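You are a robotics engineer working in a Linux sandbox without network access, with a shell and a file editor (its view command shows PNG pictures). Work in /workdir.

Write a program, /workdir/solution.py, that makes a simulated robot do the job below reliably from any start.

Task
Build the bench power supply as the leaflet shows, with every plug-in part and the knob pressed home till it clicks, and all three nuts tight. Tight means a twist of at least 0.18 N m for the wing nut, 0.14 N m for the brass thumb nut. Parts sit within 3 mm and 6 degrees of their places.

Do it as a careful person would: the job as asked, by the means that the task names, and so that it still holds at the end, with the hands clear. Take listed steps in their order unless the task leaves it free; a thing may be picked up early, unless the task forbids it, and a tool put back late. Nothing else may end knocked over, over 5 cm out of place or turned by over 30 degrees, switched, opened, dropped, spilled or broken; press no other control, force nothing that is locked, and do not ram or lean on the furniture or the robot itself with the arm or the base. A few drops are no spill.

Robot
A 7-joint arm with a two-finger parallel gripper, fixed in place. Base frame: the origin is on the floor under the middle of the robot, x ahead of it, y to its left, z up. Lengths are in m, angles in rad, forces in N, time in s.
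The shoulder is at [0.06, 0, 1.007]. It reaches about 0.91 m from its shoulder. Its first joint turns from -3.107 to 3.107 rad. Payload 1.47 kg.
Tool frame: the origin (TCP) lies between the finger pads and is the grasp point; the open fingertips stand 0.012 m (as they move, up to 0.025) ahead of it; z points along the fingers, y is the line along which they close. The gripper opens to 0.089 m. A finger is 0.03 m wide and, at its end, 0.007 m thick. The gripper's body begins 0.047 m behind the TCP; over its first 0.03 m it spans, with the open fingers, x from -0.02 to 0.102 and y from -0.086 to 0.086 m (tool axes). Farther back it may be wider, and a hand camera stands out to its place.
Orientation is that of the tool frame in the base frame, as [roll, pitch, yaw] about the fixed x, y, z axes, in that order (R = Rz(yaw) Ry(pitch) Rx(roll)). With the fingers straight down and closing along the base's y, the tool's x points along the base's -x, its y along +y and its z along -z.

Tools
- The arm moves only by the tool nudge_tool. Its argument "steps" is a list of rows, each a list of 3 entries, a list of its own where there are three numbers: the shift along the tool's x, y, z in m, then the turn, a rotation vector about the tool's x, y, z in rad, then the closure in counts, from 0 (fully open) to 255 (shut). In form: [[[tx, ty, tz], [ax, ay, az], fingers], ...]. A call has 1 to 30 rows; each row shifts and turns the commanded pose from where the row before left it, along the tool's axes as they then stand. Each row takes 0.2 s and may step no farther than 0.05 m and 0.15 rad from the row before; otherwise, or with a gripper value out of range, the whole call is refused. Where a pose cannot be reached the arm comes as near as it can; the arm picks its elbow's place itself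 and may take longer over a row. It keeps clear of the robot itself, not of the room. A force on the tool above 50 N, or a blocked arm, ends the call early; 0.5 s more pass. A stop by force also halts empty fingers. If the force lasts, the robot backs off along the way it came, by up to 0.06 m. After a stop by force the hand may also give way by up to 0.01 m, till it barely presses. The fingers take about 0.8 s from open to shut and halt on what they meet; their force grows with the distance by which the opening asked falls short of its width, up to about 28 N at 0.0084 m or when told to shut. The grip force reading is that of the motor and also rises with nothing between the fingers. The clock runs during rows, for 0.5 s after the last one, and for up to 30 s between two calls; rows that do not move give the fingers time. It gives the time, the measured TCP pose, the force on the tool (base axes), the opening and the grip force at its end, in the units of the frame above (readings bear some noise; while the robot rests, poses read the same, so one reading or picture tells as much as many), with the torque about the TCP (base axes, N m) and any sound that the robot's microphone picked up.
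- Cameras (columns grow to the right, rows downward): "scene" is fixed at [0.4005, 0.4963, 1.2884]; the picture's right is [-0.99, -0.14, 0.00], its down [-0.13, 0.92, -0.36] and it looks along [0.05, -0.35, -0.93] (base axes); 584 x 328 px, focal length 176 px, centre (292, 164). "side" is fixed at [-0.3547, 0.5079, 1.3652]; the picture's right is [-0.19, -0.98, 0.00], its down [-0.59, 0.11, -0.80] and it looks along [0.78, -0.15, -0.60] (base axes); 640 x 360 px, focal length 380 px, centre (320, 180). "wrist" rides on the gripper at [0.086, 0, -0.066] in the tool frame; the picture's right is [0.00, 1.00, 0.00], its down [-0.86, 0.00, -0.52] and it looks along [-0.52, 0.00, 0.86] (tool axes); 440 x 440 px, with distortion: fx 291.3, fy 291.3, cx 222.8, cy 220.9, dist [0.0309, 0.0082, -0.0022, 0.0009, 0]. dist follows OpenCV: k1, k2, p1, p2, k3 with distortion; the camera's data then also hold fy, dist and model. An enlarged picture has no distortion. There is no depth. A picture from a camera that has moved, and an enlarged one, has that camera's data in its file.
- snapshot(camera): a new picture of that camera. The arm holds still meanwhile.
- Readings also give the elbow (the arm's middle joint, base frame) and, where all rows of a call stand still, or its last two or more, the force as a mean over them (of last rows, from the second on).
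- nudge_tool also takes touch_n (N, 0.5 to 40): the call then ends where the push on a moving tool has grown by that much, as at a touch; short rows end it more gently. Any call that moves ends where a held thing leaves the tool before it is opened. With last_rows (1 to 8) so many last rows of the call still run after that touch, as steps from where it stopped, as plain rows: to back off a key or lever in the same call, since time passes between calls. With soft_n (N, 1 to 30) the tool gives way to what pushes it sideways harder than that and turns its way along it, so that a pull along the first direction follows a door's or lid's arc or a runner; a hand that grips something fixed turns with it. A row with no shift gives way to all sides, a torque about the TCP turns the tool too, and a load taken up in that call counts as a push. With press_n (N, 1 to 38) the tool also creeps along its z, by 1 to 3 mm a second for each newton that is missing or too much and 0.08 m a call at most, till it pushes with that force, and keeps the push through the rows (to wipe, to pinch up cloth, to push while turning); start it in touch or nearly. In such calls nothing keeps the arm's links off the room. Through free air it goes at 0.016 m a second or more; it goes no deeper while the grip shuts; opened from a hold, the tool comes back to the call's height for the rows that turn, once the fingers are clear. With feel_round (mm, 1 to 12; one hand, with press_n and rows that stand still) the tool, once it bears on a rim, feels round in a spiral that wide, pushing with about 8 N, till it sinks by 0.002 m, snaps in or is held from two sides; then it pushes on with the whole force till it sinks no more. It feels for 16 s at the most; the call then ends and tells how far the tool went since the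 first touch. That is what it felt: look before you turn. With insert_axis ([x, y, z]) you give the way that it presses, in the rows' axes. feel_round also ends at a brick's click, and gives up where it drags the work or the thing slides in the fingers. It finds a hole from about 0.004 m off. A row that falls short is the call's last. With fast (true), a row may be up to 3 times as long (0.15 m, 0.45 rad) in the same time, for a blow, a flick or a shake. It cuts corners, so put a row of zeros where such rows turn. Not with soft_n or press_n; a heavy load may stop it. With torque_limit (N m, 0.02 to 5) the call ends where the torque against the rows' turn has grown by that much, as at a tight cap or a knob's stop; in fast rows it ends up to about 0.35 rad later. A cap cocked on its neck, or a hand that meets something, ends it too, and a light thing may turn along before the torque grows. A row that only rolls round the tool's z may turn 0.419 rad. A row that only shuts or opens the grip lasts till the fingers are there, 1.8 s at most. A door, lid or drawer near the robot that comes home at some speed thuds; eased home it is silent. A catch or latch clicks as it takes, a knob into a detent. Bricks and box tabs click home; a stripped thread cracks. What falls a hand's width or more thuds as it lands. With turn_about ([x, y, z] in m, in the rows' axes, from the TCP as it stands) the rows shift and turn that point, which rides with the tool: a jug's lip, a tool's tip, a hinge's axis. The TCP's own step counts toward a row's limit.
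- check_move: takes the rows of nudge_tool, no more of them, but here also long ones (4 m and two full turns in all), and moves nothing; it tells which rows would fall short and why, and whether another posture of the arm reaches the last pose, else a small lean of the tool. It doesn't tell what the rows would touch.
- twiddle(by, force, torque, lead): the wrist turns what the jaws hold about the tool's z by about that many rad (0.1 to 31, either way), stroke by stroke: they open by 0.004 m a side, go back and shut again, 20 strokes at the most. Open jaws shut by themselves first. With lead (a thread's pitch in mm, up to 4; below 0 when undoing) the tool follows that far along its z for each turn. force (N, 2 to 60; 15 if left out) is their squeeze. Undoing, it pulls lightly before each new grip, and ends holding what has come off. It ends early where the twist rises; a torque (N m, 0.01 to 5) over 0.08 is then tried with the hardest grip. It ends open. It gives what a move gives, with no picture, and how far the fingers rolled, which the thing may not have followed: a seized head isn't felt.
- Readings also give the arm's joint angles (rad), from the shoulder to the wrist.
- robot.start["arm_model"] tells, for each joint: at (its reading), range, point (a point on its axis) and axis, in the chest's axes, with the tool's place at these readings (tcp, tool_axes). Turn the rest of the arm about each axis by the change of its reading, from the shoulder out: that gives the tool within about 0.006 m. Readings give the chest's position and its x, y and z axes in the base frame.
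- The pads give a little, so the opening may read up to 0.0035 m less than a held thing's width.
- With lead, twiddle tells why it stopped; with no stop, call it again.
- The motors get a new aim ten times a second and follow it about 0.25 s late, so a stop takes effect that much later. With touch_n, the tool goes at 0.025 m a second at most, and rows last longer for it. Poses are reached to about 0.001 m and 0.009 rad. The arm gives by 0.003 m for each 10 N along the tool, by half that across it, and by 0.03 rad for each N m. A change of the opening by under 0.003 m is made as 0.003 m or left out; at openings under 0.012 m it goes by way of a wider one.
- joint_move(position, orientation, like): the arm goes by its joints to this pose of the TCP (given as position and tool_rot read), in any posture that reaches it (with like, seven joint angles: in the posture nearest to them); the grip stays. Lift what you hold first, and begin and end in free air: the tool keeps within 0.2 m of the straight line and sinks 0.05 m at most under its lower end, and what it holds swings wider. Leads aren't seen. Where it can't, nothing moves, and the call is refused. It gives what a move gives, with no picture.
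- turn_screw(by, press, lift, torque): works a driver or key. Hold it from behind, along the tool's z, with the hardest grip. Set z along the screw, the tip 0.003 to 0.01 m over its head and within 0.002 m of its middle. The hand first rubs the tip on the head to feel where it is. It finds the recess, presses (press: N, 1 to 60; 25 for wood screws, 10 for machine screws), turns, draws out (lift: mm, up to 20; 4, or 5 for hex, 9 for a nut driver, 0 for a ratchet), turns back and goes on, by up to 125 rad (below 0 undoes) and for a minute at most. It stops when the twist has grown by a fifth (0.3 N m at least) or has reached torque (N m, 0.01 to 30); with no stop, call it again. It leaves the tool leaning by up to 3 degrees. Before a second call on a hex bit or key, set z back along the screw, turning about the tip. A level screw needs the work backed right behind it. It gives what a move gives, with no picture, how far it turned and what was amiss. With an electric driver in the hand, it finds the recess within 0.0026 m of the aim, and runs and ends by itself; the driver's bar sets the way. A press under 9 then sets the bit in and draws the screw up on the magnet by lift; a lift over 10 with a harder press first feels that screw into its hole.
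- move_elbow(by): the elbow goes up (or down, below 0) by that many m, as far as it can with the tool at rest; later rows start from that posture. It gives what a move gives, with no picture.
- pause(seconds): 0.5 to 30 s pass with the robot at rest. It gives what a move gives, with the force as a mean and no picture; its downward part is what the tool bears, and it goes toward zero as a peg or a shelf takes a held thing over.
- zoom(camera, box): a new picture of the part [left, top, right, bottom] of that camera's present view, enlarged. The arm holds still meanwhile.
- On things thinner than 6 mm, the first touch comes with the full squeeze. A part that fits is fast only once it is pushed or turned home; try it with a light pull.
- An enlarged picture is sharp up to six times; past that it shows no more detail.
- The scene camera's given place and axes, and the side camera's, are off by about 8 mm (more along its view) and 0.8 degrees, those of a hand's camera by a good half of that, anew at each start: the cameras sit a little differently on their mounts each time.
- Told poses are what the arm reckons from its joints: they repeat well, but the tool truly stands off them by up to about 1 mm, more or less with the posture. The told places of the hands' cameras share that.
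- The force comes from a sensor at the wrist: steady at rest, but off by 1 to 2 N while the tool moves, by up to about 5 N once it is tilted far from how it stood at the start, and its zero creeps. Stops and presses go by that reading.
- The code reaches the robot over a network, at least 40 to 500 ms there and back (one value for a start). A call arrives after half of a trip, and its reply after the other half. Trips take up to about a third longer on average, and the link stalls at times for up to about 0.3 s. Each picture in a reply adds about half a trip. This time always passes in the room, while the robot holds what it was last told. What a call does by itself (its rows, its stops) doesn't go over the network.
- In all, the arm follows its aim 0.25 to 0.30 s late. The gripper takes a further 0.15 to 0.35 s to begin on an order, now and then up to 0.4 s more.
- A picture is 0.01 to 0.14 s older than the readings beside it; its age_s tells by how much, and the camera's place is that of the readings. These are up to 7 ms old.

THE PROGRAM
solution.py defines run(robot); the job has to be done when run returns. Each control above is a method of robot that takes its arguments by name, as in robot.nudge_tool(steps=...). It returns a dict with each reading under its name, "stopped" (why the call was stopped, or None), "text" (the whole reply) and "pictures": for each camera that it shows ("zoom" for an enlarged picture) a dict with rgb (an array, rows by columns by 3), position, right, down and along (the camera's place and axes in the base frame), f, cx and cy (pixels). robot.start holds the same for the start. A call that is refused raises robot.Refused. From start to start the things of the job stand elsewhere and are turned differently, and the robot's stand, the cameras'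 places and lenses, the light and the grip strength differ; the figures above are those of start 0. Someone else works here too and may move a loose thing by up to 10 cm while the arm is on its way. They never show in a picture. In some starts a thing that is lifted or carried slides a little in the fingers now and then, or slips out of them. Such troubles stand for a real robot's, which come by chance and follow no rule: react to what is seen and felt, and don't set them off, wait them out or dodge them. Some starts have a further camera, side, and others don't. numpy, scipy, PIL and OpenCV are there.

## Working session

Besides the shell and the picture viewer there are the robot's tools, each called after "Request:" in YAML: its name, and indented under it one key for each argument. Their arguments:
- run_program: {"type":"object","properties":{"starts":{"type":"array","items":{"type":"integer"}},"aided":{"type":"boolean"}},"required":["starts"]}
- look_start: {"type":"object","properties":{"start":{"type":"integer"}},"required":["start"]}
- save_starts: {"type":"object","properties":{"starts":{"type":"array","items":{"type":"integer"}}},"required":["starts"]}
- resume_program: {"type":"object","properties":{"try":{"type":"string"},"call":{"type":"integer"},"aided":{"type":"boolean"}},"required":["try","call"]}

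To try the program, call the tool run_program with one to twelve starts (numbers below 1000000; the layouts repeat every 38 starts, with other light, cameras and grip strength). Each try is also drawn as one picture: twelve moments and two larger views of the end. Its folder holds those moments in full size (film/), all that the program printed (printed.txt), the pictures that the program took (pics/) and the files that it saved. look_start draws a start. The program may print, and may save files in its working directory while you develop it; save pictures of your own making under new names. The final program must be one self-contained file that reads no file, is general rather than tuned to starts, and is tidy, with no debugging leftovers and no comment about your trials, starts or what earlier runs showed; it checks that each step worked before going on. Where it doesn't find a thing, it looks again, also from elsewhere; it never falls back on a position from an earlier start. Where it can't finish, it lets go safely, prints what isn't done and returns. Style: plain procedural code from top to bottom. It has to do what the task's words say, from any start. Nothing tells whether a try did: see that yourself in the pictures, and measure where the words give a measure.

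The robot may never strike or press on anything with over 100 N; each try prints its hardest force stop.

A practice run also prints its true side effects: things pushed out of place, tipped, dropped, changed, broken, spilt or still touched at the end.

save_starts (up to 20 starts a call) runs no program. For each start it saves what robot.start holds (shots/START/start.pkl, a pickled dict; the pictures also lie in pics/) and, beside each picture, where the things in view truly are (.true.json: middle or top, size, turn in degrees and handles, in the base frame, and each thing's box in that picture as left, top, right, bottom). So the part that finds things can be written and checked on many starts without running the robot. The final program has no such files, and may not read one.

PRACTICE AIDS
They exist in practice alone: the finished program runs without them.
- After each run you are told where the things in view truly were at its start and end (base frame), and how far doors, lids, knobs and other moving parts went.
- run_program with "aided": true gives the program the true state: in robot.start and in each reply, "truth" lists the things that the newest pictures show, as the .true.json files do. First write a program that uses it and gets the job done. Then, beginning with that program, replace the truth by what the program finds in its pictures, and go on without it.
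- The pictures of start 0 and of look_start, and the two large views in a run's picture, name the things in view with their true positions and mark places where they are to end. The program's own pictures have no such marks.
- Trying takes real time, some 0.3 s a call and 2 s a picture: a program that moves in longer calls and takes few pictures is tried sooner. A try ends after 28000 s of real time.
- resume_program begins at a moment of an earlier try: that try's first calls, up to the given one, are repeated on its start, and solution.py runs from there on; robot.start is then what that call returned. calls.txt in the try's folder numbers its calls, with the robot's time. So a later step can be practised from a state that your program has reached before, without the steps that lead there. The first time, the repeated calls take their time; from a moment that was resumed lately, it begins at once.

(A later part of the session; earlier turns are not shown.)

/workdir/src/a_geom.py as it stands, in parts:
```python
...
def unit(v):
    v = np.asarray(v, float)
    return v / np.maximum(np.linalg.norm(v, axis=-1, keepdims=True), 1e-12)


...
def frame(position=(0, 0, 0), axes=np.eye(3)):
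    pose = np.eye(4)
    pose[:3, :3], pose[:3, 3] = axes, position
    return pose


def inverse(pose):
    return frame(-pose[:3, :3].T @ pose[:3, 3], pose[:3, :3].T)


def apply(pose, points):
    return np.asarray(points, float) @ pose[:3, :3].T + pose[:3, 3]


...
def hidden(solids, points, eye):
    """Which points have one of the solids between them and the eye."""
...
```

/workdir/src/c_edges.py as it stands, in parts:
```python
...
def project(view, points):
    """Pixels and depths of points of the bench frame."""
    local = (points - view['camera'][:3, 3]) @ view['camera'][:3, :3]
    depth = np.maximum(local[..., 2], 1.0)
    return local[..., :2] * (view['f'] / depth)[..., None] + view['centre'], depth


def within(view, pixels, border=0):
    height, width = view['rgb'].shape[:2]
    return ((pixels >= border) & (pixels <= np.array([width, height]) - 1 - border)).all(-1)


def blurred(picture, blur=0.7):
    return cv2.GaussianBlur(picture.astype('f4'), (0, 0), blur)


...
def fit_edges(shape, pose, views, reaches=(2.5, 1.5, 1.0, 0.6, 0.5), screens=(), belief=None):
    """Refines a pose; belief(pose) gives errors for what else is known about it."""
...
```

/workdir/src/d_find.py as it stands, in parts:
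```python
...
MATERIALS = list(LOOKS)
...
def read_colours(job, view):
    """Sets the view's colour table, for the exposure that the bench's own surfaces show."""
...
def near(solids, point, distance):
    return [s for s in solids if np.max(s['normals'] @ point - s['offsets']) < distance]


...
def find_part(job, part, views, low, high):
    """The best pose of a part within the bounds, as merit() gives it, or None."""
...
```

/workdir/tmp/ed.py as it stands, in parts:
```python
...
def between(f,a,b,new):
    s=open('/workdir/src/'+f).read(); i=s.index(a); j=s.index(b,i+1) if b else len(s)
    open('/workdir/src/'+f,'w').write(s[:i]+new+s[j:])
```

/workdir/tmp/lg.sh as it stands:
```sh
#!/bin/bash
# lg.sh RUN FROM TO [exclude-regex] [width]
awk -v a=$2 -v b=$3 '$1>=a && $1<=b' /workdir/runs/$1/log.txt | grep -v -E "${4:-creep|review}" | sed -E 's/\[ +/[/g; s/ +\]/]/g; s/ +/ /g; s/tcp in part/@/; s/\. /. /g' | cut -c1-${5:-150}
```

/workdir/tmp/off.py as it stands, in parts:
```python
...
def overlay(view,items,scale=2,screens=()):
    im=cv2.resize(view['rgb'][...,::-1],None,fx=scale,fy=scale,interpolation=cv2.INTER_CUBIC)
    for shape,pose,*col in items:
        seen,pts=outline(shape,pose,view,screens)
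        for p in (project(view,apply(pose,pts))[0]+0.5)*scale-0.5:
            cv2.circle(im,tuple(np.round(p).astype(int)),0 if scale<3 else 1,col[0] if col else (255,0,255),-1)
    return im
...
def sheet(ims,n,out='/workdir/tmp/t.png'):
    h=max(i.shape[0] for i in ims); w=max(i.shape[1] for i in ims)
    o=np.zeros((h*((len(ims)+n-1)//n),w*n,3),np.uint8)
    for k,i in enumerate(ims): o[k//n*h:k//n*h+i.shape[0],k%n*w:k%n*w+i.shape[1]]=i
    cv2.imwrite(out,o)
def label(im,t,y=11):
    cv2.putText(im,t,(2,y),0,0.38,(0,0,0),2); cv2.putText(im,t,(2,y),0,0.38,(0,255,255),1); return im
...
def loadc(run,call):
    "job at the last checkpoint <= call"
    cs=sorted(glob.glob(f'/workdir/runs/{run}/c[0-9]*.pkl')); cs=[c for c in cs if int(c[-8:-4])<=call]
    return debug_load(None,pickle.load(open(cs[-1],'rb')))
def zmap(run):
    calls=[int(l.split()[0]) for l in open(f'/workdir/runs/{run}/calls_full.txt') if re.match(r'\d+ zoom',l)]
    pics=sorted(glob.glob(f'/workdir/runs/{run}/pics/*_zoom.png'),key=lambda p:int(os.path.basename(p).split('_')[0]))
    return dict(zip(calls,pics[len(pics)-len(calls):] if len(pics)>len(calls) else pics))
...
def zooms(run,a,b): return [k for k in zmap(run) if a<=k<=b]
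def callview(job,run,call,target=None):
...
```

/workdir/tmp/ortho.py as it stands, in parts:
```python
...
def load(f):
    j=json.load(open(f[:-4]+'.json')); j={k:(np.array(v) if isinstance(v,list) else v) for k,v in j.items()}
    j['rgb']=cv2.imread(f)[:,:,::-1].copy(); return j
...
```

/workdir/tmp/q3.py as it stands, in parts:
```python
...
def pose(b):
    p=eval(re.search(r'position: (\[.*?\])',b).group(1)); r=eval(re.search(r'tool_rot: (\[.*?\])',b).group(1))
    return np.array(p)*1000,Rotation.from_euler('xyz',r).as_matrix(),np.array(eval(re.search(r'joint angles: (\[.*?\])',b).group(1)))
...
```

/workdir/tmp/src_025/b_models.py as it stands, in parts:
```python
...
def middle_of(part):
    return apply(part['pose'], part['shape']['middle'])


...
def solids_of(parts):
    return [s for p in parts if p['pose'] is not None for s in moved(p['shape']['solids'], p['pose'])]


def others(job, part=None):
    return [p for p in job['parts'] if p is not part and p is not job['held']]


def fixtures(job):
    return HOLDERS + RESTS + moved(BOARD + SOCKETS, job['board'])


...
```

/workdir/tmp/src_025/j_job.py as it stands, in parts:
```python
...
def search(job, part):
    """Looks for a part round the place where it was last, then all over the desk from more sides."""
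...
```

```bash
cd /workdir/tmp; cat > t_col.py <<'E'
from off import *
import collections
out=[]
G=[]
orig=S.likelihoods
def lk(g): G.append(g); return orig(g)
S.likelihoods=lk
def collect(run,job,part,V,tag):
    sh=part['shape']; P,A,M=sh['faces']; pose=part['pose']
    for v in V:
        v.pop('table',None); read_colours(job,v); gain=G[-1]
        eye=apply(inverse(pose),v['camera'][:3,3]); n=unit(A)
        ok=(np.sum(n*unit(eye-P),1)>0.25)&~hidden(sh['solids'],P+0.1*n,eye)
        W=apply(pose,P); ok&=~hidden(near(solids_of(others(job,part))+fixtures(job),middle_of(part),60)+v['screens'],W+0.2*n@pose[:3,:3].T,v['camera'][:3,3])
        px=project(v,W)[0]; ok&=within(v,px,3); px=np.clip(px+0.5,0,439).astype(int); tone=blurred(v['rgb'])
        key=np.round(n*1.4).astype(int)@[9,3,1]*100+M
        for k in set(key[ok]):
            s=ok&(key==k)
            if s.sum()>=12:
                c=np.median(tone[px[s,1],px[s,0]],0); lv=(c.astype(int)//8)@[1024,32,1]; m=M[s][0]
                out.append((run,tag,part['name'],MATERIALS[m],s.sum(),c,gain,v['table'][m,lv]/10))
for run in sys.argv[2:]:
    L=open(f'../runs/{run}/log.txt').read().split('\n')
    c0=int([l for l in L if 'CHECKPOINT survey' in l][0].split()[0]); job=loadc(run,c0); Z=zooms(run,0,c0)[-24:]
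    V=[callview(job,run,k) for k in Z]
    for p in job['parts']:
        if p['pose'] is not None: collect(run,job,p,[v for v in V if within(v,project(v,middle_of(p))[0],20)][:3],'s')
    seen=set()
    for l in L:
        m=re.search(r'(\d+) +close (.*?) c(-?\d\.\d+) e(\d\.\d+).*?\[(.*?)\]',l)
        if m and float(m[4])>0.65:
            c=int(m[1]); mid=np.array(m[5].split(),float); job=loadc(run,c)
            ps=[p for p in job['parts'] if p['name']==m[2] and p['pose'] is not None and np.linalg.norm(middle_of(p)-mid)<4]
            if ps:
                p=ps[0]; V=[callview(job,run,k,mid) for k in zooms(run,c-3,c)][-2:]
                p['pose']=fit_edges(p['shape'],p['pose'],V); collect(run,job,p,V[-1:],'c')
pickle.dump(out,open(sys.argv[1],'wb'))
E
export OMP_NUM_THREADS=1 OPENBLAS_NUM_THREADS=1; python t_col.py col1.pkl 025_start2 025_start5 024_start0 & python t_col.py col2.pkl 025_start7 025_start11 024_start4; wait; cat > t_col2.py <<'E'
import pickle,numpy as np,collections
D=pickle.load(open('col1.pkl','rb'))+pickle.load(open('col2.pkl','rb'))
by=collections.defaultdict(list)
for r in D: by[r[3]].append(r)
for m,rs in by.items():
    bad=[r for r in rs if r[7]<-2.0]
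    print(m,len(rs),'bad',len(bad),' '.join('%s%s:%d,%d,%d'%(r[0][9:],r[1],*(r[5]/r[6])) for r in sorted(bad,key=lambda r:r[5][1]/r[6][1])[::len(bad)//12+1]))
E
python t_col2.py
```

```text
rubber 16 bad 0 
core 16 bad 5 5s:71,47,33 0s:64,49,43 7c:60,53,17 2c:77,60,28 4s:80,69,57
copper 32 bad 12 0s:51,32,25 11s:64,42,32 7s:64,45,38 7s:70,48,35 2c:78,51,39 5s:79,51,41
steel 168 bad 6 0s:106,125,109 5c:221,194,137 5c:236,215,172 11c:268,246,202 5c:343,348,367 11c:370,367,368
blue 134 bad 5 7c:21,35,51 0s:94,106,149 5s:83,110,164 0s:89,110,161 7s:105,131,191
black 120 bad 2 2s:122,97,161 7c:135,155,173
green 30 bad 1 2c:62,96,35
card 5 bad 0 
orange 26 bad 9 7c:122,53,6 5s:252,124,25 5c:254,125,24 5s:287,140,21 5s:283,140,20 4s:318,166,44 4s:313,173,67 11s:249,182,132 11s:257,187,135
white 180 bad 10 5c:97,86,58 11c:112,98,54 4s:124,113,84 4c:130,116,87 0c:127,117,85 0c:139,123,84 0c:186,170,133 4c:191,170,127 0c:190,176,140 5c:210,193,159
purple 31 bad 0 
yellow 31 bad 3 7s:131,107,29 11s:231,233,138 11s:251,243,138
red 97 bad 16 5s:78,43,43 4s:89,44,46 2s:112,48,45 4s:135,54,47 0s:137,60,55 5s:140,66,61 2s:146,89,91 7s:157,99,106
brass 108 bad 11 2s:66,60,41 4s:66,74,18 0s:83,77,61 5c:71,77,12 0s:90,88,58 0s:92,91,61 5c:236,152,9 4c:293,220,67 11s:257,241,131 4c:317,255,97 11s:267,278,214
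hole 10 bad 4 4s:43,47,49 0s:51,56,61 4s:61,65,71 5c:119,109,89
```

```bash
cd /workdir/tmp; python - <<'E'
from ed import *
between('d_find.py',"    'copper':","    'green':","""    'copper': [(79, 51, 41), (45, 24, 12), (95, 39, 9), (193, 87, 27), (260, 165, 95)],
    'orange': [(85, 46, 30), (180, 104, 68), (150, 80, 32), (280, 165, 72), (300, 190, 95), (275, 220, 172),
               (250, 184, 132), (318, 166, 44), (287, 140, 21), (122, 53, 6)],
    'yellow': [(88, 74, 32), (230, 202, 110), (268, 243, 97), (305, 270, 155), (245, 236, 170),
               (240, 238, 138), (365, 293, 60), (232, 189, 50), (110, 88, 18)],
    'brass': [(48, 33, 8), (62, 62, 28), (90, 80, 38), (215, 162, 48), (250, 195, 66), (290, 260, 115),
              (330, 330, 270), (257, 241, 131), (293, 220, 67), (236, 160, 15)],
""")
between('f_look.py',"    if found is None or found['edges'] < edges","        return False","    if found is None or found['edges'] < edges or found['colour'] < np.clip(0.8 - 1.5 * found['edges'], -0.4, -0.1):\n")
E
../build.sh z_dev; python t1.py | grep yellow; python ins.py 025 'relay|fuse' | cut -c1-170; grep -h -E " plate | calibrate" ../runs/025_start{2,5,7,11}/log.txt | cut -c1-200
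```

```text
025_start5 773 yellow fuse  c-0.13 e0.90 now c0.95 e0.90 [-267.19   79.75    5.1 ] [-0.74 -1.13  0.02]
025_start5 793 yellow fuse no prior
11/792 yellow h w29 d0 L45l h loc(-1.1,-1.2) T-0.1(-0.7,0.3) =>-0.09
11/819 yellow m w10.2 d0 L0 h loc(0.7,0.9) T5.5(-0.3,0.3) T5.2(-0.4,0.4) P9 z22.4 tz-0.15 =>2.16 P23 z19.7 tz-0.03 SNAP
11/849 red fu h w29 d0 L37l S loc(-0.8,-1.0) T5.4(0.5,0.1) T5.3(0.6,-0.1) P9 z8.4 tz-0.07 =>-1.04
11/876 red fu m w10.2 d0 L0 h loc(0.7,0.8) T5.4(-0.3,0.5) T4.9(-0.3,0.5) P9 z23.6 tz-0.31 =>3.23 P23 z23.0 tz-0.44 P26 z62.9 tz-0.04 P36 z62.8 tz-0.04
2/954 yellow h w29 d0 L37l h loc(0.8,-1.3) T6.1(0.5,0.6) T6.2(0.0,0.9) P9 z7.4 tz-0.09 =>-0.34
2/981 yellow m w10.2 d0 L0 h loc(-0.6,0.7) T7.7(-0.8,-0.2) T6.9(-0.7,-0.0) P9 z22.5 tz-0.04 =>3.82 P23 z19.3 tz0.15 SNAP
2/1012 red fu h w29 d2 L37l h loc(0.9,-0.7) T6.1(0.2,-0.0) P9 z7.6 tz-0.05 =>1.0
2/1039 red fu m w10.2 d0 L0 h loc(-0.7,0.4) T7.9(-0.6,0.1) T6.6(-0.7,0.1) P9 z22.3 tz-0.16 =>3.73 P23 z19.5 tz-0.03 SNAP
5/844 yellow h w29 d0 L37l h loc(-0.1,-1.2) T0.3(0.2,0.2) =>0.34
5/871 yellow m w10.2 d0 L0 h loc(-0.1,0.6) T6.4(0.2,0.4) T5.9(0.2,0.4) P9 z22.4 tz-0.07 =>3.47 P23 z19.6 tz-0.04 SNAP
5/923 red fu h w29 d0 L37l h loc(-0.2,-0.9) T5.7(0.3,-0.1) T5.7(0.2,-0.0) P9 z7.7 tz0.09 =>-0.4
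5/950 red fu m w10.2 d0 L0 h loc(0.4,0.6) T6.4(-0.3,0.3) T5.9(-0.2,0.4) P9 z22.9 tz-0.10 =>3.54 P23 z19.9 tz-0.16 SNAP
11/619 orange m w28 d0 L0 h loc(-0.0,0.5) T6.9(-0.6,0.2) T5.7(-0.7,0.3) P9 z22.4 tz0.07 =>2.45 P23 z19.6 tz-0.03 SNAP
11/694 white  m w28 d0 L0 h loc(0.3,0.3) T5.9(-0.6,-0.1) T5.5(-0.6,-0.0) P9 z24.8 tz0.12 =>5.17
11/707 white  m w28 d0 L0 h loc(0.2,0.1) T6.9(-0.2,0.3) T5.6(-0.2,0.3) P9 z23.6 tz0.01 =>3.4 P23 z20.3 tz-0.03 SNAP
11/765 purple m w28 d0 L0 h loc(-0.2,0.4) T6.9(-0.1,-0.0) T5.6(-0.1,0.1) P9 z23.3 tz0.09 =>2.91 P23 z19.8 tz-0.03 SNAP
2/560 orange m w28 d0 L0 h loc(0.3,0.3) T8.6(0.5,-0.1) P9 z24.5 tz0.00 =>6.3
2/573 orange m w28 d0 L0 h loc(0.1,0.3) T7.9(0.8,0.1) T7.1(0.8,-0.0) P9 z23.0 tz0.06 =>4.21
2/586 orange m w28 d0 L0 h loc(-0.0,0.3) T8.0(0.5,-0.2) T6.9(0.8,-0.2) P9 z22.8 tz-0.04 =>3.99 P23 z20.0 tz-0.04 SNAP
2/664 white  m w28 d0 L0 h loc(0.3,0.0) T7.1(0.2,0.2) T6.3(0.2,0.2) P9 z24.2 tz0.10 =>6.19
2/677 white  m w28 d0 L0 h loc(0.2,0.2) T6.7(-0.2,0.3) T6.2(-0.2,0.3) P9 z24.9 tz-0.01 =>5.95
2/690 white  m w28 d0 L0 h loc(0.0,0.4) T8.3(0.1,-0.2) T6.8(0.3,0.0) P9 z22.8 tz0.04 =>3.88 P23 z22.4 tz0.02 P26 z77.0 tz0.02 SNAP
2/787 purple m w28 d0 L0 h loc(-0.1,0.2) T7.6(0.4,-0.4) T6.8(0.0,-0.2) P9 z22.9 tz0.15 =>4.14
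2/800 purple m w28 d0 L0 h loc(-0.1,-0.1) T8.3(0.6,0.1) T7.1(0.5,0.2) P9 z23.9 tz0.08 =>5.11
2/813 purple m w28 d0 L0 h loc(0.1,-0.3) T8.2(0.3,0.1) T7.0(0.2,-0.0) P9 z23.8 tz0.10 =>5.1
2/848 purple m w28 d0 L0 h loc(-0.1,-0.0) T8.7(0.7,-0.5) P9 z26.3 tz0.05 =>7.95
2/861 purple m w28 d0 L0 h loc(-0.0,-0.1) T8.4(0.1,-0.1) T6.9(0.1,-0.1) P9 z25.2 tz0.00 =>6.52
2/874 purple m w28 d0 L0 h loc(-0.2,0.0) T8.3(0.4,-0.2) T7.2(0.6,-0.4) P9 z23.4 tz-0.01 =>4.71
2/910 purple m w28 d0 L0 h loc(-0.2,-0.1) T8.3(0.4,0.2) T6.9(0.3,0.0) P9 z24.6 tz0.07 =>5.97
2/923 purple m w28 d0 L0 h loc(0.1,0.2) T7.5(0.1,-0.3) T6.8(0.2,-0.1) P9 z22.8 tz0.17 =>3.91 P23 z19.6 tz0.02 SNAP
5/644 orange m w28 d0 L0 h loc(-0.2,-0.1) T7.3(0.6,0.1) T6.1(0.5,0.1) P9 z23.1 tz-0.06 =>3.57 P23 z19.8 tz0.05 SNAP
5/696 white  m w28 d0 L0 h loc(-0.1,0.2) T5.9(0.3,0.4) T5.8(0.3,0.4) P9 z23.0 tz0.10 =>3.42 P23 z19.6 tz0.01 SNAP
5/750 purple m w28 d0 L0 h loc(0.3,0.1) T6.6(-0.4,0.6) T6.3(-0.4,0.6) P9 z24.9 tz0.11 =>6.21
5/763 purple m w28 d0 L0 h loc(0.1,0.6) T6.7(-0.3,0.3) T6.2(-0.3,0.3) P9 z23.2 tz-0.01 =>3.63 P23 z20.5 tz-0.03 SNAP
7/667 orange m w28 d0 L0 h loc(-0.1,-0.0) T8.5(-0.1,0.4) P9 z23.0 tz-0.07 =>4.24
7/679 orange m w28 d0 L0 h loc(0.1,0.1) T8.2(-0.7,-0.3) T6.9(-0.7,-0.2) P9 z25.4 tz-0.04 =>6.93
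7/691 orange m w28 d0 L0 h loc(-0.0,0.1) T7.4(-0.8,-0.1) T6.5(-0.8,-0.2) P9 z22.6 tz-0.09 =>3.96 P23 z19.4 tz-0.10 SNAP
7/744 white  m w28 d0 L0 h loc(0.1,0.0) T8.3(-0.4,0.1) T7.3(-0.3,0.1) P9 z22.9 tz-0.11 =>4.39
7/757 white  m w28 d0 L0 h loc(0.1,0.1) T8.2(-0.2,-0.2) T7.3(-0.2,-0.1) P9 z25.4 tz-0.03 =>6.8
7/770 white  m w28 d0 L0 h loc(0.4,0.1) T8.4(0.4,1.1) T8.6(0.4,0.4) P9 z23.1 tz0.01 =>4.44
7/830 white  m w28 d0 L0 h loc(-0.0,0.2) T8.5(-0.6,-0.5) T7.5(-0.8,-0.2) P9 z24.7 tz0.06 =>6.96
7/843 white  m w28 d0 L0 h loc(0.2,0.1) T8.3(-0.6,-0.3) T7.1(-0.7,-0.3) P9 z25.7 tz-0.02 =>7.06
7/855 white  m w28 d0 L0 h loc(-0.2,0.2) T8.9(-0.5,-0.2) P9 z23.9 tz-0.07 =>5.35
7/923 white  m w28 d0 L0 h loc(-0.1,0.2) T8.5(1.0,-0.0) T7.1(0.7,0.1) P9 z24.3 tz-0.02 =>6.78
7/936 white  m w28 d0 L0 h loc(0.0,0.4) T8.3(0.4,-0.4) T7.0(0.5,-0.1) P9 z25.1 tz-0.03 =>7.07
7/949 white  m w28 d0 L0 h loc(-0.3,0.3) T8.4(0.0,-0.9) T7.0(0.8,-0.4) P9 z23.9 tz0.00 =>6.23
  18 calibrate [0.85 0.89 0.92 0.88 0.92 0.9 ] [-2.89 -0.12 -1.24] [0.21 0.32 0.04] [289.71 331.93 751.54] [ -0.    -0.   -44.97] [0.23 0.3  0.23 0.29 0.55 0.18]
  48 plate [-0.66  0.39  1.16] [-0.    0.01 -0.04] 0.71
  18 calibrate [0.78 0.79 0.83 0.81 0.86 0.81] [ 2.9  -2.32 -4.26] [-0.55  0.03  0.51] [324.47 297.48 751.3 ] [  0.    -0.   -45.08] [0.13 0.24 0.15 0.26 0.21 0.29]
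  48 plate [ 0.37 -0.01  0.34] [ 0.   -0.01  0.05] 0.87
  19 calibrate [0.84 0.87 0.9  0.87 0.89 0.86] [-0.56  1.71 -3.3 ] [-0.11 -0.12  0.55] [339.22 -70.58 752.24] [ -0.    -0.   -89.88] [0.31 0.23 0.28 0.28 0.23 0.41]
  49 plate [-0.95 -0.35  1.26] [-0.   -0.04 -0.06] 0.62
  18 calibrate [0.83 0.88 0.91 0.88 0.9  0.88] [3.25 0.99 7.51] [-0.49 -0.05 -0.06] [254.87 296.7  751.28] [  0.    -0.   -44.99] [0.14 0.14 0.31 0.28 0.07 0.19]
  48 plate [ 0.6   0.18 -0.22] [ 0.   -0.01  0.02] 0.79
```

```bash
cd /workdir/tmp; ./lg.sh 025_start11 862 890 'review' 210; ./lg.sh 025_start2 688 704 'review' 210
```

```text
 862 grip 10.2 10.4 27.9 [-0.4, 0.3, -0.2] short -0.33 False
 863 ref red fuse c0.00 e0.86 [-200.43 89.65 16.19] up [-0. -0.03 1.] [0.36 -0.37 0.33] [0. 0. -0.01]
 864 creep 0 [0.09 0.41 0.38] [0.27 -0.09 0.17] [-0.1, 0.2, -0.4] None
 868 held red fuse c0.00 e0.95 [-108.07 143.87 54.27] up [-0. 0. 1.] [0.08 0.23 0.08] [-0. 0. 0.]
 869 local [0.7 0.84 0.15] [-0. -0. 0.01] 355 403
 871 creep 18.0 [0.58 -0.41 -0.57] [-0.06 -0.02 -0.06] [-0.2, 0.5, -0.6] None
 872 creep 10 [-0.19 0.09 -0.27] [-0.06 -0.02 -0.01] [-0.4, 0.8, -0.3] None
 873 creep -2.5 [-0.34 0.51 7.93] [-0.06 0.04 -0.06] [-0.5, 0.3, 0.9] stopped in row 5: the for
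 874 creep -2.5 [-0.34 0.51 7.43] [-0.06 0.04 -0.06] [-0.8, -0.3, 2.5] stopped in row 5: the for
 875 press 9 {'feel_round': 2.0} [-108.68 143.95 23.61] aim [0.55 0.97 0.] [4.1, 2.7, 10.3] [-0.04, -0.16, -0.31] 0.0104 ['the tool went since the first touch: [-0.0011, -0.0009, -0.0']
 876 ease [-108.69 143.69 23.61] aim [0.34 1.18 0.02] [5.4, 6.2, 2.9] [0.07, -0.19, -0.51] 0.0104 []
 876 in 0 3.23 drop 0.0 [-0.34 -1.18]
 877 press 23 {} [-108.94 143.76 23.01] aim [0.6 1.11 -0.17] [2.7, -1.1, 24.4] [-0.21, -0.05, -0.44] 0.0104 []
 878 ease [-108.97 143.48 23.01] aim [0.67 1.18 -0.17] [5.3, 6.8, 0.1] [0.06, -0.14, -0.5] 0.0104 []
 884 local [0.28 -0.07 0.19] [-0. -0. 0.06] 246 291
 885 creep 6 [0.61 -0.23 -0.49] [-0.2 -0.11 0.45] [-0.2, 0.9, -0.1] None
 886 creep -3 [0.32 -0.23 5.21] [-0.32 -0.11 -0.07] [-1.4, 0.1, 0.0] stopped in row 5: the for
 887 press 26 {} [-108.94 140.91 62.9] aim [0.94 1.78 -0.27] [-7.8, -10.6, 27.8] [-0.23, -0.11, -0.04] 0.0 []
 888 ease [-109.01 141.12 63.3] aim [0.98 1.65 -0.23] [-3.5, -1.3, 2.0] [-0.14, 0.0, -0.02] 0.0 []
 889 press 36 {} [-108.94 141.33 62.8] aim [0.94 1.35 -0.19] [-9.3, -14.5, 40.4] [-0.3, -0.14, -0.04] 0.0 []
 890 ease [-109.01 141.54 63.4] aim [0.97 1.25 -0.16] [-3.3, -1.1, 2.1] [-0.17, 0.01, -0.05] 0.0 []
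 890 pushed -2.99 0
 688 creep -2.5 [0.31 0. 9.28] [-0. 0.29 -0.1] [-1.6, -0.1, 1.9] stopped in row 4: the for
 689 press 9 {'feel_round': 4.0} [26.79 157.69 22.81] aim [-0. 0. 0.] [-0.8, 1.1, 0.7] [-0.14, -0.16, 0.04] 0.028 ['the tool went since the first touch: [-0.001, -0.0023, -0.00', 'stopped in row 6: it sank and 
 690 ease [26.76 157.76 22.81] aim [0.07 -0.07 -0.] [-0.9, 1.1, 0.6] [-0.17, -0.15, 0.03] 0.028 []
 690 in 2 3.88 drop 0.0 [1.09 -2.05]
 691 press 23 {} [26.72 157.86 22.43] aim [0.15 0.06 -0.01] [-6.0, -5.0, 24.2] [-0.37, 0.03, 0.02] 0.028 []
 692 ease [26.72 157.83 22.51] aim [0.15 -0.19 0.04] [-1.2, 1.0, 0.7] [-0.15, -0.2, 0.04] 0.028 []
 698 local [-0.19 0.26 -0.12] [-0. -0. 0.] 1001 1101
 699 creep 6 [0.39 -0.21 -0.22] [0.09 0.23 0.16] [-1.3, 0.5, 0.2] None
 700 creep -3 [0.1 0.64 6.28] [0.09 0.23 0.16] [-1.6, 0.3, 1.2] stopped in row 6: the for
 701 press 26 {} [26.32 158.05 76.97] aim [0.17 -1. 0.2] [-5.4, -4.3, 28.0] [-0.35, -0.05, 0.02] 0.0 ['heard: snap']
 702 ease [26.53 157.69 77.07] aim [-0.04 -0.65 0.12] [-0.1, 1.6, 2.2] [-0.12, -0.19, 0.04] 0.0 []
 702 pushed -0.42 1
 703 CHECKPOINT white relay clock 1273 cpu 329 real 2640
 703 move purple relay shift 0.18 13l 14l w 28 drop 0.0 [35. 35.] @ [-21.31 0. 11.69] to [276.06 126.94 10.5]
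```

```bash
cd /workdir/tmp; grep -A1 -E "^88[5-7] " ../runs/025_start11/calls_full.txt | cut -c1-330; python - <<'E'
from off import *
run='025_start11'; Z=zmap(run); ks=[k for k in Z if 868<=k<=935]; print(ks)
sheet([label(cv2.resize(cv2.imread(Z[k]),(330,330),interpolation=cv2.INTER_AREA),str(k)) for k in ks[:8]],4)
E
```

```text
885 nudge_tool {'steps': 4, 'touch_n': 4.0} 
    clock: 1963.9 | position: [0.2808, 0.4743, 0.8225] | tool_rot: [-3.138, 0.002, 2.365] | ft_force: [-0.2, 0.9, -0.1] | wrist_torque: [-0.13, -0.02, -0.02] | finger_gap: 0.0 | grip_force: 20.8 | joint angles: [1.07, 0.368, 0.068, 2.005, -0.035, 0.773, -1.206] | elbow: [0.1308, 0.137, 1.2619] | joints allow a turn about the too
886 nudge_tool {'steps': 6, 'touch_n': 4.0} 
    clock: 1966.1 | position: [0.2806, 0.4745, 0.8192] | tool_rot: [-3.136, 0.002, 2.356] | ft_force: [-1.4, 0.1, 0.0] | wrist_torque: [-0.16, -0.07, -0.01] | finger_gap: 0.0 | grip_force: 21.0 | joint angles: [1.072, 0.374, 0.068, 2.007, -0.035, 0.766, -1.197] | elbow: [0.1319, 0.138, 1.2609] | joints allow a turn about the too
887 nudge_tool {'steps': 6, 'press_n': 26, 'insert_axis': [-0.06700031240848475, -0.1842636045325707, 0.9805905782648633]} 
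    clock: 1968.4 | position: [0.2781, 0.4732, 0.8135] | tool_rot: [3.131, -0.002, 2.356] | ft_force: [-7.8, -10.6, 27.8] | mean force: [-5.52, -7.4, 19.32] | wrist_torque: [-0.23, -0.11, -0.04] | finger_gap: 0.0 | grip_force: 21.5 | joint angles: [1.072, 0.374, 0.072, 2.032, -0.042, 0.728, -1.187] | elbow: [0.131, 0.1391, 1.261
[868, 869, 884, 895, 897, 903, 908, 909, 917, 921, 923, 929, 934, 935]
```

View /workdir/tmp/t.png

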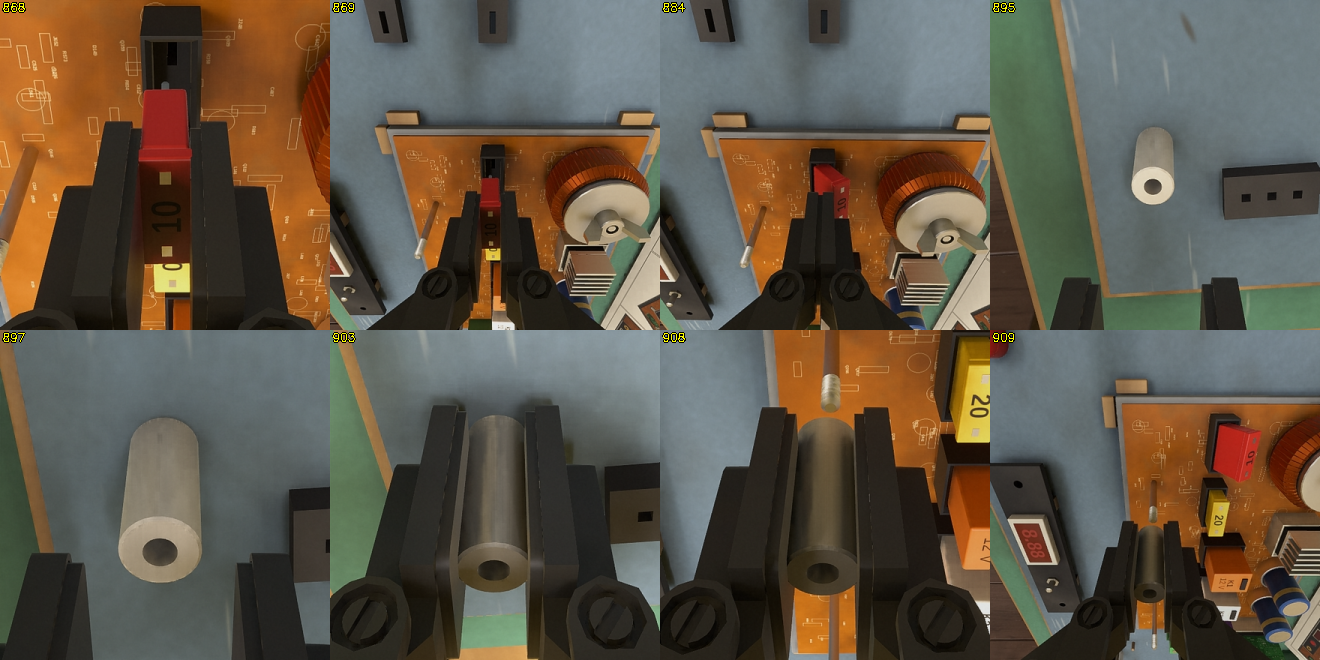

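```bash
cd /workdir/tmp; python - <<'E'
from off import *
ims=[]
for run,k,box in (('025_start11',868,(150,0,310,160)),('025_start5',636,(110,0,330,220)),('025_start5',863,(150,0,310,160)),('025_start2',552,(110,0,330,220))):
    Z=zmap(run); k=min(Z,key=lambda z:abs(z-k)); im=cv2.imread(Z[k])[box[1]:box[3],box[0]:box[2]]
    im=(255*(im/255.)**0.55).astype('u1')
    ims.append(label(cv2.resize(im,(330,330),interpolation=cv2.INTER_CUBIC),str(k)))
job=loadc('025_start5',48)
for k in zooms('025_start5',0,18)[-6:][:4]:
    v=callview(job,'025_start5',k); c=project(v,np.array([-30,155,24.]))[0]
    im=cv2.getRectSubPix(np.ascontiguousarray(v['rgb'][...,::-1]),(200,200),tuple(c)); ims.append(cv2.resize((255*(im/255.)**0.55).astype('u1'),(330,330),interpolation=cv2.INTER_CUBIC))
sheet(ims,4)
E
```

```text
(no output)
```

View /workdir/tmp/t.png

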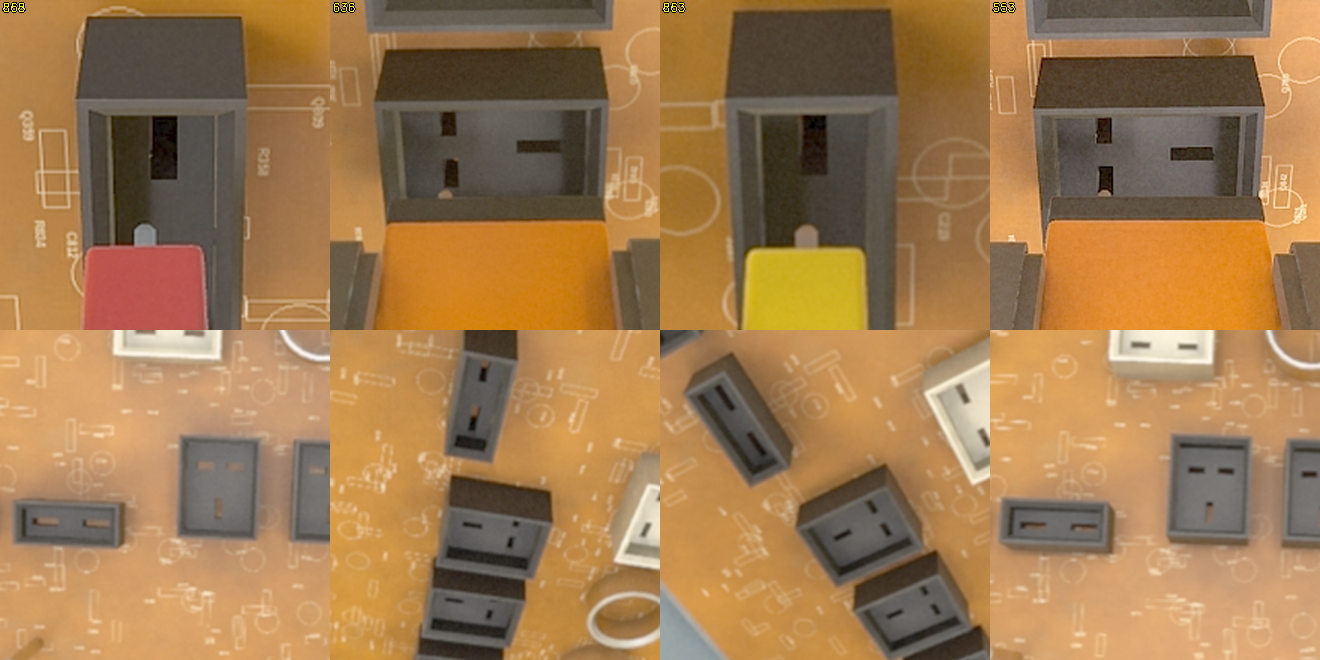

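```bash
cd /workdir/tmp; for s in 2 5 7 11; do grep -h -A1 twists ../runs/025_start$s/log.txt | grep -v CHECK| sed -E 's/ +/ /g; s/0\././g' | cut -c1-300; done; for s in 2 7 5 11; do echo == $s; grep SETBACK ../runs/025_start$s/log.txt | sed -E 's/ +/ /g; s/SETBACK //' | cut -c1-110 | grep -v "not where\|does not go"; done
```

```text
 237 twists [. . . .11 .1 .19 .17 .28 .3 .41] [ .01 . . .01 . . -.01] .299
 239 seat wing nut c-.50 e.89 [-97.02 209.02 57.61] up [-. -. 1.] [ .15 -.08 .12] [.04 .03 .22]
--
1110 twists [ . . . .11 .16 .22 .19 .02 .02 .03 .11 .26 .18 -.07 .31 .17 -. .15 .1 .12 .11 .06 .29 .15 -.07 .27 .08 .19 .19 .02 .3 .14 -.04
 .19 .09 .21] [-.02 -.03 -.01] .19
 216 twists [. . . .11 .13 .15 .21 .25 .3 .39] [ . . . -.01 -.01 .01 -.01] .303
 218 seat wing nut c-.06 e.89 [-96.34 209.3 56.59] up [. . 1.] [-.09 .06 -.05] [-.03 -.08 .05]
 233 twists [. . . .11 .13 .13 .21 .2 .26 .36 .4 ] [-.01 -.01 -.01 -.01 . -.01 -.01 -.01] .359
 235 seat wing nut c-.24 e.89 [-97.16 208.87 58.58] up [-. . 1.] [.37 .02 .14] [-.01 .18 .42]
--
1054 twists [ . . . .11 .27 .09 .1 .23 .04 .26 .15 -.02 .24 -.06 .12 .17 .01 .27 .08 -.12 .24 .08 .18 .19 .01 .22 .1 -.05 .25 .09 .23 .18 .03
 .24 .13 . ] [-.02 -.02 -.03] .233
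== 2
 125 wing nut there is no room to take hold of it
 137 wing nut there is no room to take hold of it
 147 wing nut there is no room to take hold of it
 157 wing nut there is no room to take hold of it
 618 white relay no way to the pose: it found no way there; nothing moved
 721 purple relay the purple relay met something 10 mm above the plate
 728 in let_go the purple relay met something 7 mm above the plate
== 7
 524 regulator card no way to the pose: it found no way there; nothing moved
 549 regulator card no way to the pose: it found no way there; nothing moved
 611 orange relay the orange relay met something 11 mm above the plate
 795 white relay the white relay slipped out of the fingers
 863 in let_go the white relay met something 5 mm above the plate
== 5
 585 orange relay the fingers closed to 0 mm instead of 28 mm
== 11
```

```bash
cd /workdir/tmp; ./lg.sh 025_start2 705 728 'review' 150; ./lg.sh 025_start7 596 611 'review' 150; ./lg.sh 025_start5 574 586 'review' 150; python - <<'E'
from off import *
ims=[]
for run,a,b in (('025_start2',705,721),('025_start7',598,611),('025_start5',575,592)):
    Z=zmap(run)
    for k in zooms(run,a,b)[:4]: ims.append(label(cv2.resize(cv2.imread(Z[k]),(280,280),interpolation=cv2.INTER_AREA),f'{run[4:]} {k}'))
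sheet(ims,4)
E
```

```text
 709 close purple relay c0.48 e0.64 LEAN [201.71 246.17 13.83] up [1. 0.06 -0.06] [0.85 -4.77 -1.65] [-29.89 174.08 -5.61]
 709 move purple relay shift 0.17 24l 28l w 28 drop 0.0 [35. 35.] @ [20.69 0. 6.] to [281.94 126.88 10.5]
 711 creep 22.05105097122918 [-0.07 0.58 -0.16] [-0.29 -0.07 0.1] [-1.6, 0.6, 0.4] None
 712 creep 3 [0.05 0.25 -0.38] [-0.25 -0. 0.13] [-1.6, 0.6, 0.3] None
 713 creep 0 [-0.42 0.13 -1.09] [-0.25 -0. 0.13] [-1.5, 0.4, 0.3] None
 714 grip 28 28.299999999999997 27.8 [-1.5, 0.5, 0.6] short -1.05 False
 715 ref purple relay c0.00 e0.53 [201.54 246.31 18.62] up [1. 0.06 -0.06] [0.04 0.15 0.04] [-0. -0. 0.01]
 716 creep 0 [0.05 -0.33 0.99] [-0.11 -0.09 0.14] [-1.7, 0.5, -0.2] None
 719 held purple relay c0.00 e0.70 [276.01 140.01 29.38] up [1. -0. 0.] [-0.18 -0. -0.17] [0.01 0. -0.01]
 720 creep 5 [0.04 0.26 4.67] [0.14 0.15 -0.15] [-1.8, 0.3, 1.1] stopped in row 5: the for
 721 creep 5 [0.25 0.33 4.67] [0.14 0.15 -0.15] [-1.7, 0.4, 1.2] stopped in row 4: the for
 721 down 9.67 True
 721 SETBACK purple relay the purple relay met something 10 mm above the plate
 721 CHECKPOINT setback clock 1312 cpu 342 real 2701
 722 creep 0 [-0.65 -0.35 -0.37] [0. 0. 0.] [-1.6, 0.4, 0.0] None
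 727 creep 5 [0.21 -0.32 1.75] [-0.28 -0.02 0.21] [-1.5, 0.5, 0.8] stopped in row 6: the for
 728 creep 5 [0.42 -0.39 1.75] [-0.28 -0.02 0.21] [-1.5, 0.4, 0.9] stopped in row 2: the for
 728 down 6.75 True
 728 SETBACK in let_go the purple relay met something 7 mm above the plate
 597 close orange relay c0.53 e0.86 [435.45 148.36 -0.55] up [1. -0. -0.] [1.42 0.68 -1.12] [2.38 2.15 1.3]
 597 move orange relay shift 0.11 0 0 w 28 drop 0.0 [35. 35.] @ [20.06 -0. 17.] to [261.67 138.61 10.5]
 599 creep 19.250000000000004 [-0.58 -0.24 -0.31] [-0.09 0.02 -0.18] [-0.1, -0.2, 0.9] None
 600 creep 3 [-0.49 -0.34 0.03] [-0.09 0.02 -0.18] [-0.2, -0.5, 0.8] None
 601 creep 0 [-0.3 -0.44 -0.07] [-0.09 0.02 -0.18] [-0.2, -0.5, 0.6] None
 602 grip 28 28.1 27.8 [-0.3, -0.5, 0.7] short -0.07 False
 603 ref orange relay c0.00 e0.85 [435.69 148.4 -0.98] up [1. 0. -0.] [0.28 0.1 0.28] [-0.03 -0. 0.02]
 604 creep 0 [-0.19 -0.24 -0.67] [-0.09 0.02 -0.18] [-0.3, -0.6, 0.4] None
 609 held orange relay c0.00 e0.91 [276.48 140.34 28.36] up [1. -0. 0.] [0.02 -0.22 0.02] [0.02 -0. -0.01]
 610 creep 5 [0.27 0.46 6.4] [0.06 -0.28 0.01] [-0.4, -0.4, 1.5] stopped in row 5: the for
 611 creep 5 [0.17 0.46 6.4] [0.06 -0.28 0.01] [-0.6, -0.1, 1.8] stopped in row 3: the for
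 611 down 11.4 True
 611 SETBACK orange relay the orange relay met something 11 mm above the plate
 611 CHECKPOINT setback clock 1197 cpu 243 real 2224
 579 close orange relay c0.10 e0.80 LEAN [415.04 140.85 5.07] up [-0.88 -0.47 -0.01] [0.29 0.76 0.31] [0.56 1.3 -1.56]
 579 move orange relay turn 0.06 45h 53l w 28 drop 0.0 [35. 35.] @ [-25.69 0. 32.6] to [-192. -16. 6.]
 581 creep 16.745422966642906 [-0.87 0.41 0.3] [0.13 -0.16 -0.14] [1.5, -0.2, 0.1] None
 582 creep 3 [-0.27 -0.22 -0.2] [0.13 -0.16 -0.14] [1.9, -0.2, 0.0] None
 583 creep 0 [0.58 0.07 0.25] [0.13 -0.16 -0.14] [1.6, -0.5, -0.2] None
 584 grip 28 0.0 22.4 [1.6, -0.4, -0.1] short 0.49 False
 585 SETBACK orange relay the fingers closed to 0 mm instead of 28 mm
 585 CHECKPOINT setback clock 1224 cpu 234 real 2268
 586 creep 0 [-0.56 -0.85 -0.46] [0. 0. 0.] [1.4, -0.3, -0.2] None
```

View /workdir/tmp/t.png

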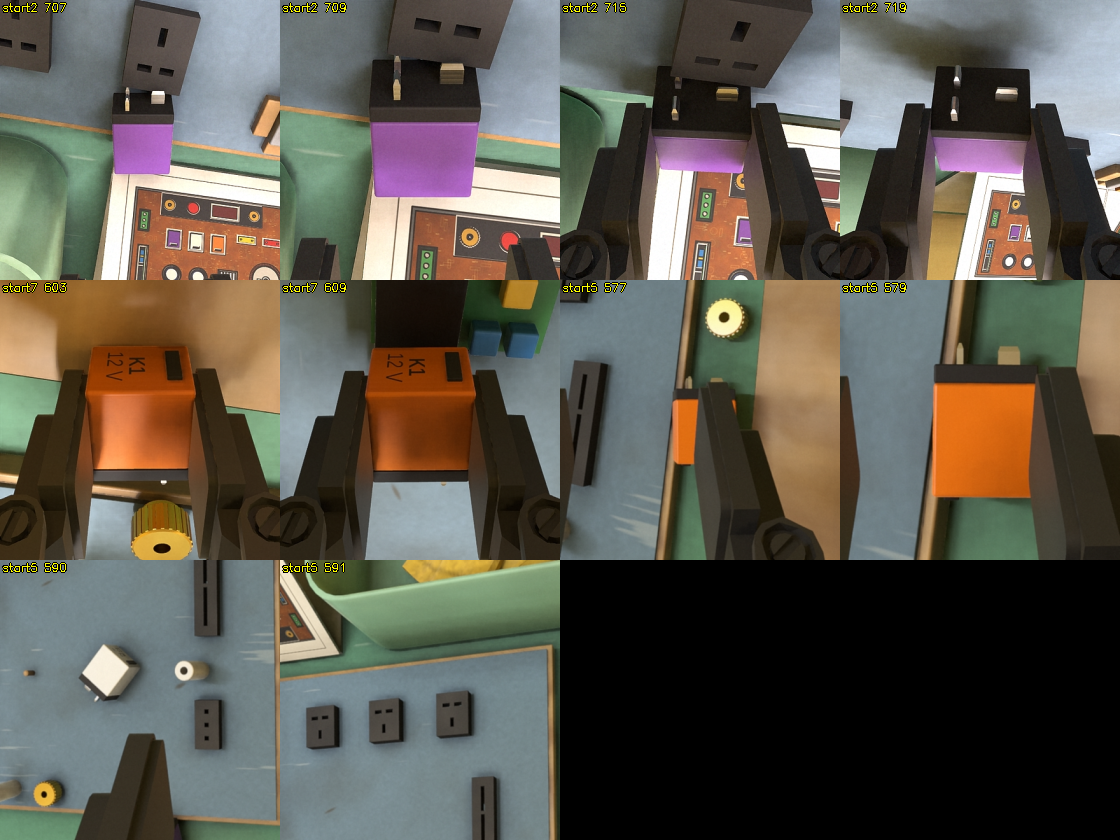

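```bash
cd /workdir/tmp; ./lg.sh 025_start5 587 606 'creep' 150; grep "survey purple" ../runs/025_start2/log.txt;  grep "survey orange" ../runs/025_start5/log.txt; cat > t2.py <<'E'
from off import *
ims=[]
for run,c,i in (('025_start2',709,11),('025_start5',579,9)):
    job=loadc(run,c-3); part=job['parts'][i]; job['board'][2,3]=0; m=middle_of(part)
    V=[callview(job,run,k,m) for k in zooms(run,c-3,c)][-2:]
    orig=S.rate
    def rr(*a):
        r=orig(*a); print('  ',r['flat'],'c%.2f e%.2f t%.1f'%(r['colour'],r['edges'],r['total']),apply(r['pose'],part['shape']['middle']),r['pose'][2,:3]); return r
    S.rate=rr if i==11 else orig
    r=find_part(job,part,V,m[:2]-35,m[:2]+35); S.rate=orig
    hs=job['holders']
    ims+=[cv2.resize(overlay(v,[(part['shape'],r['pose'],(0,255,0)),(hs,frame(),(0,255,255))],2),(400,400),interpolation=cv2.INTER_AREA) for v in V]
sheet(ims,4)
E
python t2.py
```

```text
 598 search orange relay NONE
 598 search orange relay c0.62 e0.86 [436.15 43.42 -0.43] up [1. -0. 0.]
 598 move orange relay turn 0.02 36h 53l w 28 drop 0.0 [35. 35.] @ [20.8 -0. 32.68] to [270. 2. 6.]
 602 close orange relay c0.88 e0.91 [436.18 43.65 -0.49] up [1. -0. 0.] [0.03 0.22 0.01] [0. 0. -0.06]
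 602 move orange relay turn 0.02 36h 53l w 28 drop 0.0 [35. 35.] @ [20.8 0. 32.68] to [270. 2. 6.]
  48   survey purple relay c0.66 e0.69 LEAN [200.39 250.91  10.71] up [-1.   -0.01 -0.  ]
  48   survey orange relay c0.04 e0.75 LEAN [414.75 140.09   4.78] up [-0.89 -0.45  0.  ]
   True c0.37 e0.58 t25.1 [202.   246.23  15.47] [-1.  0. -0.]
   True c0.41 e0.57 t25.6 [201.23 246.15  15.47] [ 1.  0. -0.]
   True c0.30 e0.51 t20.1 [202.2  243.1   18.49] [-1.  0. -0.]
   False c0.41 e0.54 t22.6 [201.35 242.94  17.19] [ 0.99 -0.01 -0.13]
   False c0.49 e0.64 t29.2 [201.71 246.07  13.9 ] [ 1.    0.05 -0.07]
   False c0.35 e0.57 t22.2 [201.72 244.28  17.25] [ 0.99 -0.1  -0.06]
   False c0.49 e0.65 t29.7 [201.7  246.16  13.82] [ 1.    0.05 -0.06]
   False c0.40 e0.57 t23.6 [202.86 243.26  17.16] [ 0.99 -0.01 -0.13]
   False c0.35 e0.53 t20.1 [201.05 243.33  16.7 ] [-0.99 -0.   -0.12]
   False c0.41 e0.59 t24.8 [201.9  245.77  14.16] [-1.    0.01 -0.08]
   False c0.38 e0.51 t20.3 [201.98 243.96  16.14] [-0.99  0.08 -0.11]
   False c0.20 e0.51 t15.4 [199.9  242.34  18.06] [-0.97  0.17  0.19]
   False c0.40 e0.48 t19.4 [202.92 242.38  16.39] [-0.98  0.   -0.2 ]
   False c0.38 e0.52 t21.2 [202.99 241.83  17.63] [-1.    0.03 -0.07]
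   False c0.35 e0.47 t18.2 [204.13 241.25  19.2 ] [-0.98 -0.14 -0.11]
   False c0.33 e0.54 t20.2 [202.18 243.57  18.17] [-0.99  0.08 -0.07]
   False c0.40 e0.57 t23.5 [201.13 245.47  14.26] [-1.   -0.01 -0.08]
   False c0.40 e0.47 t18.5 [204.08 238.57  17.42] [-0.93 -0.03 -0.37]
```

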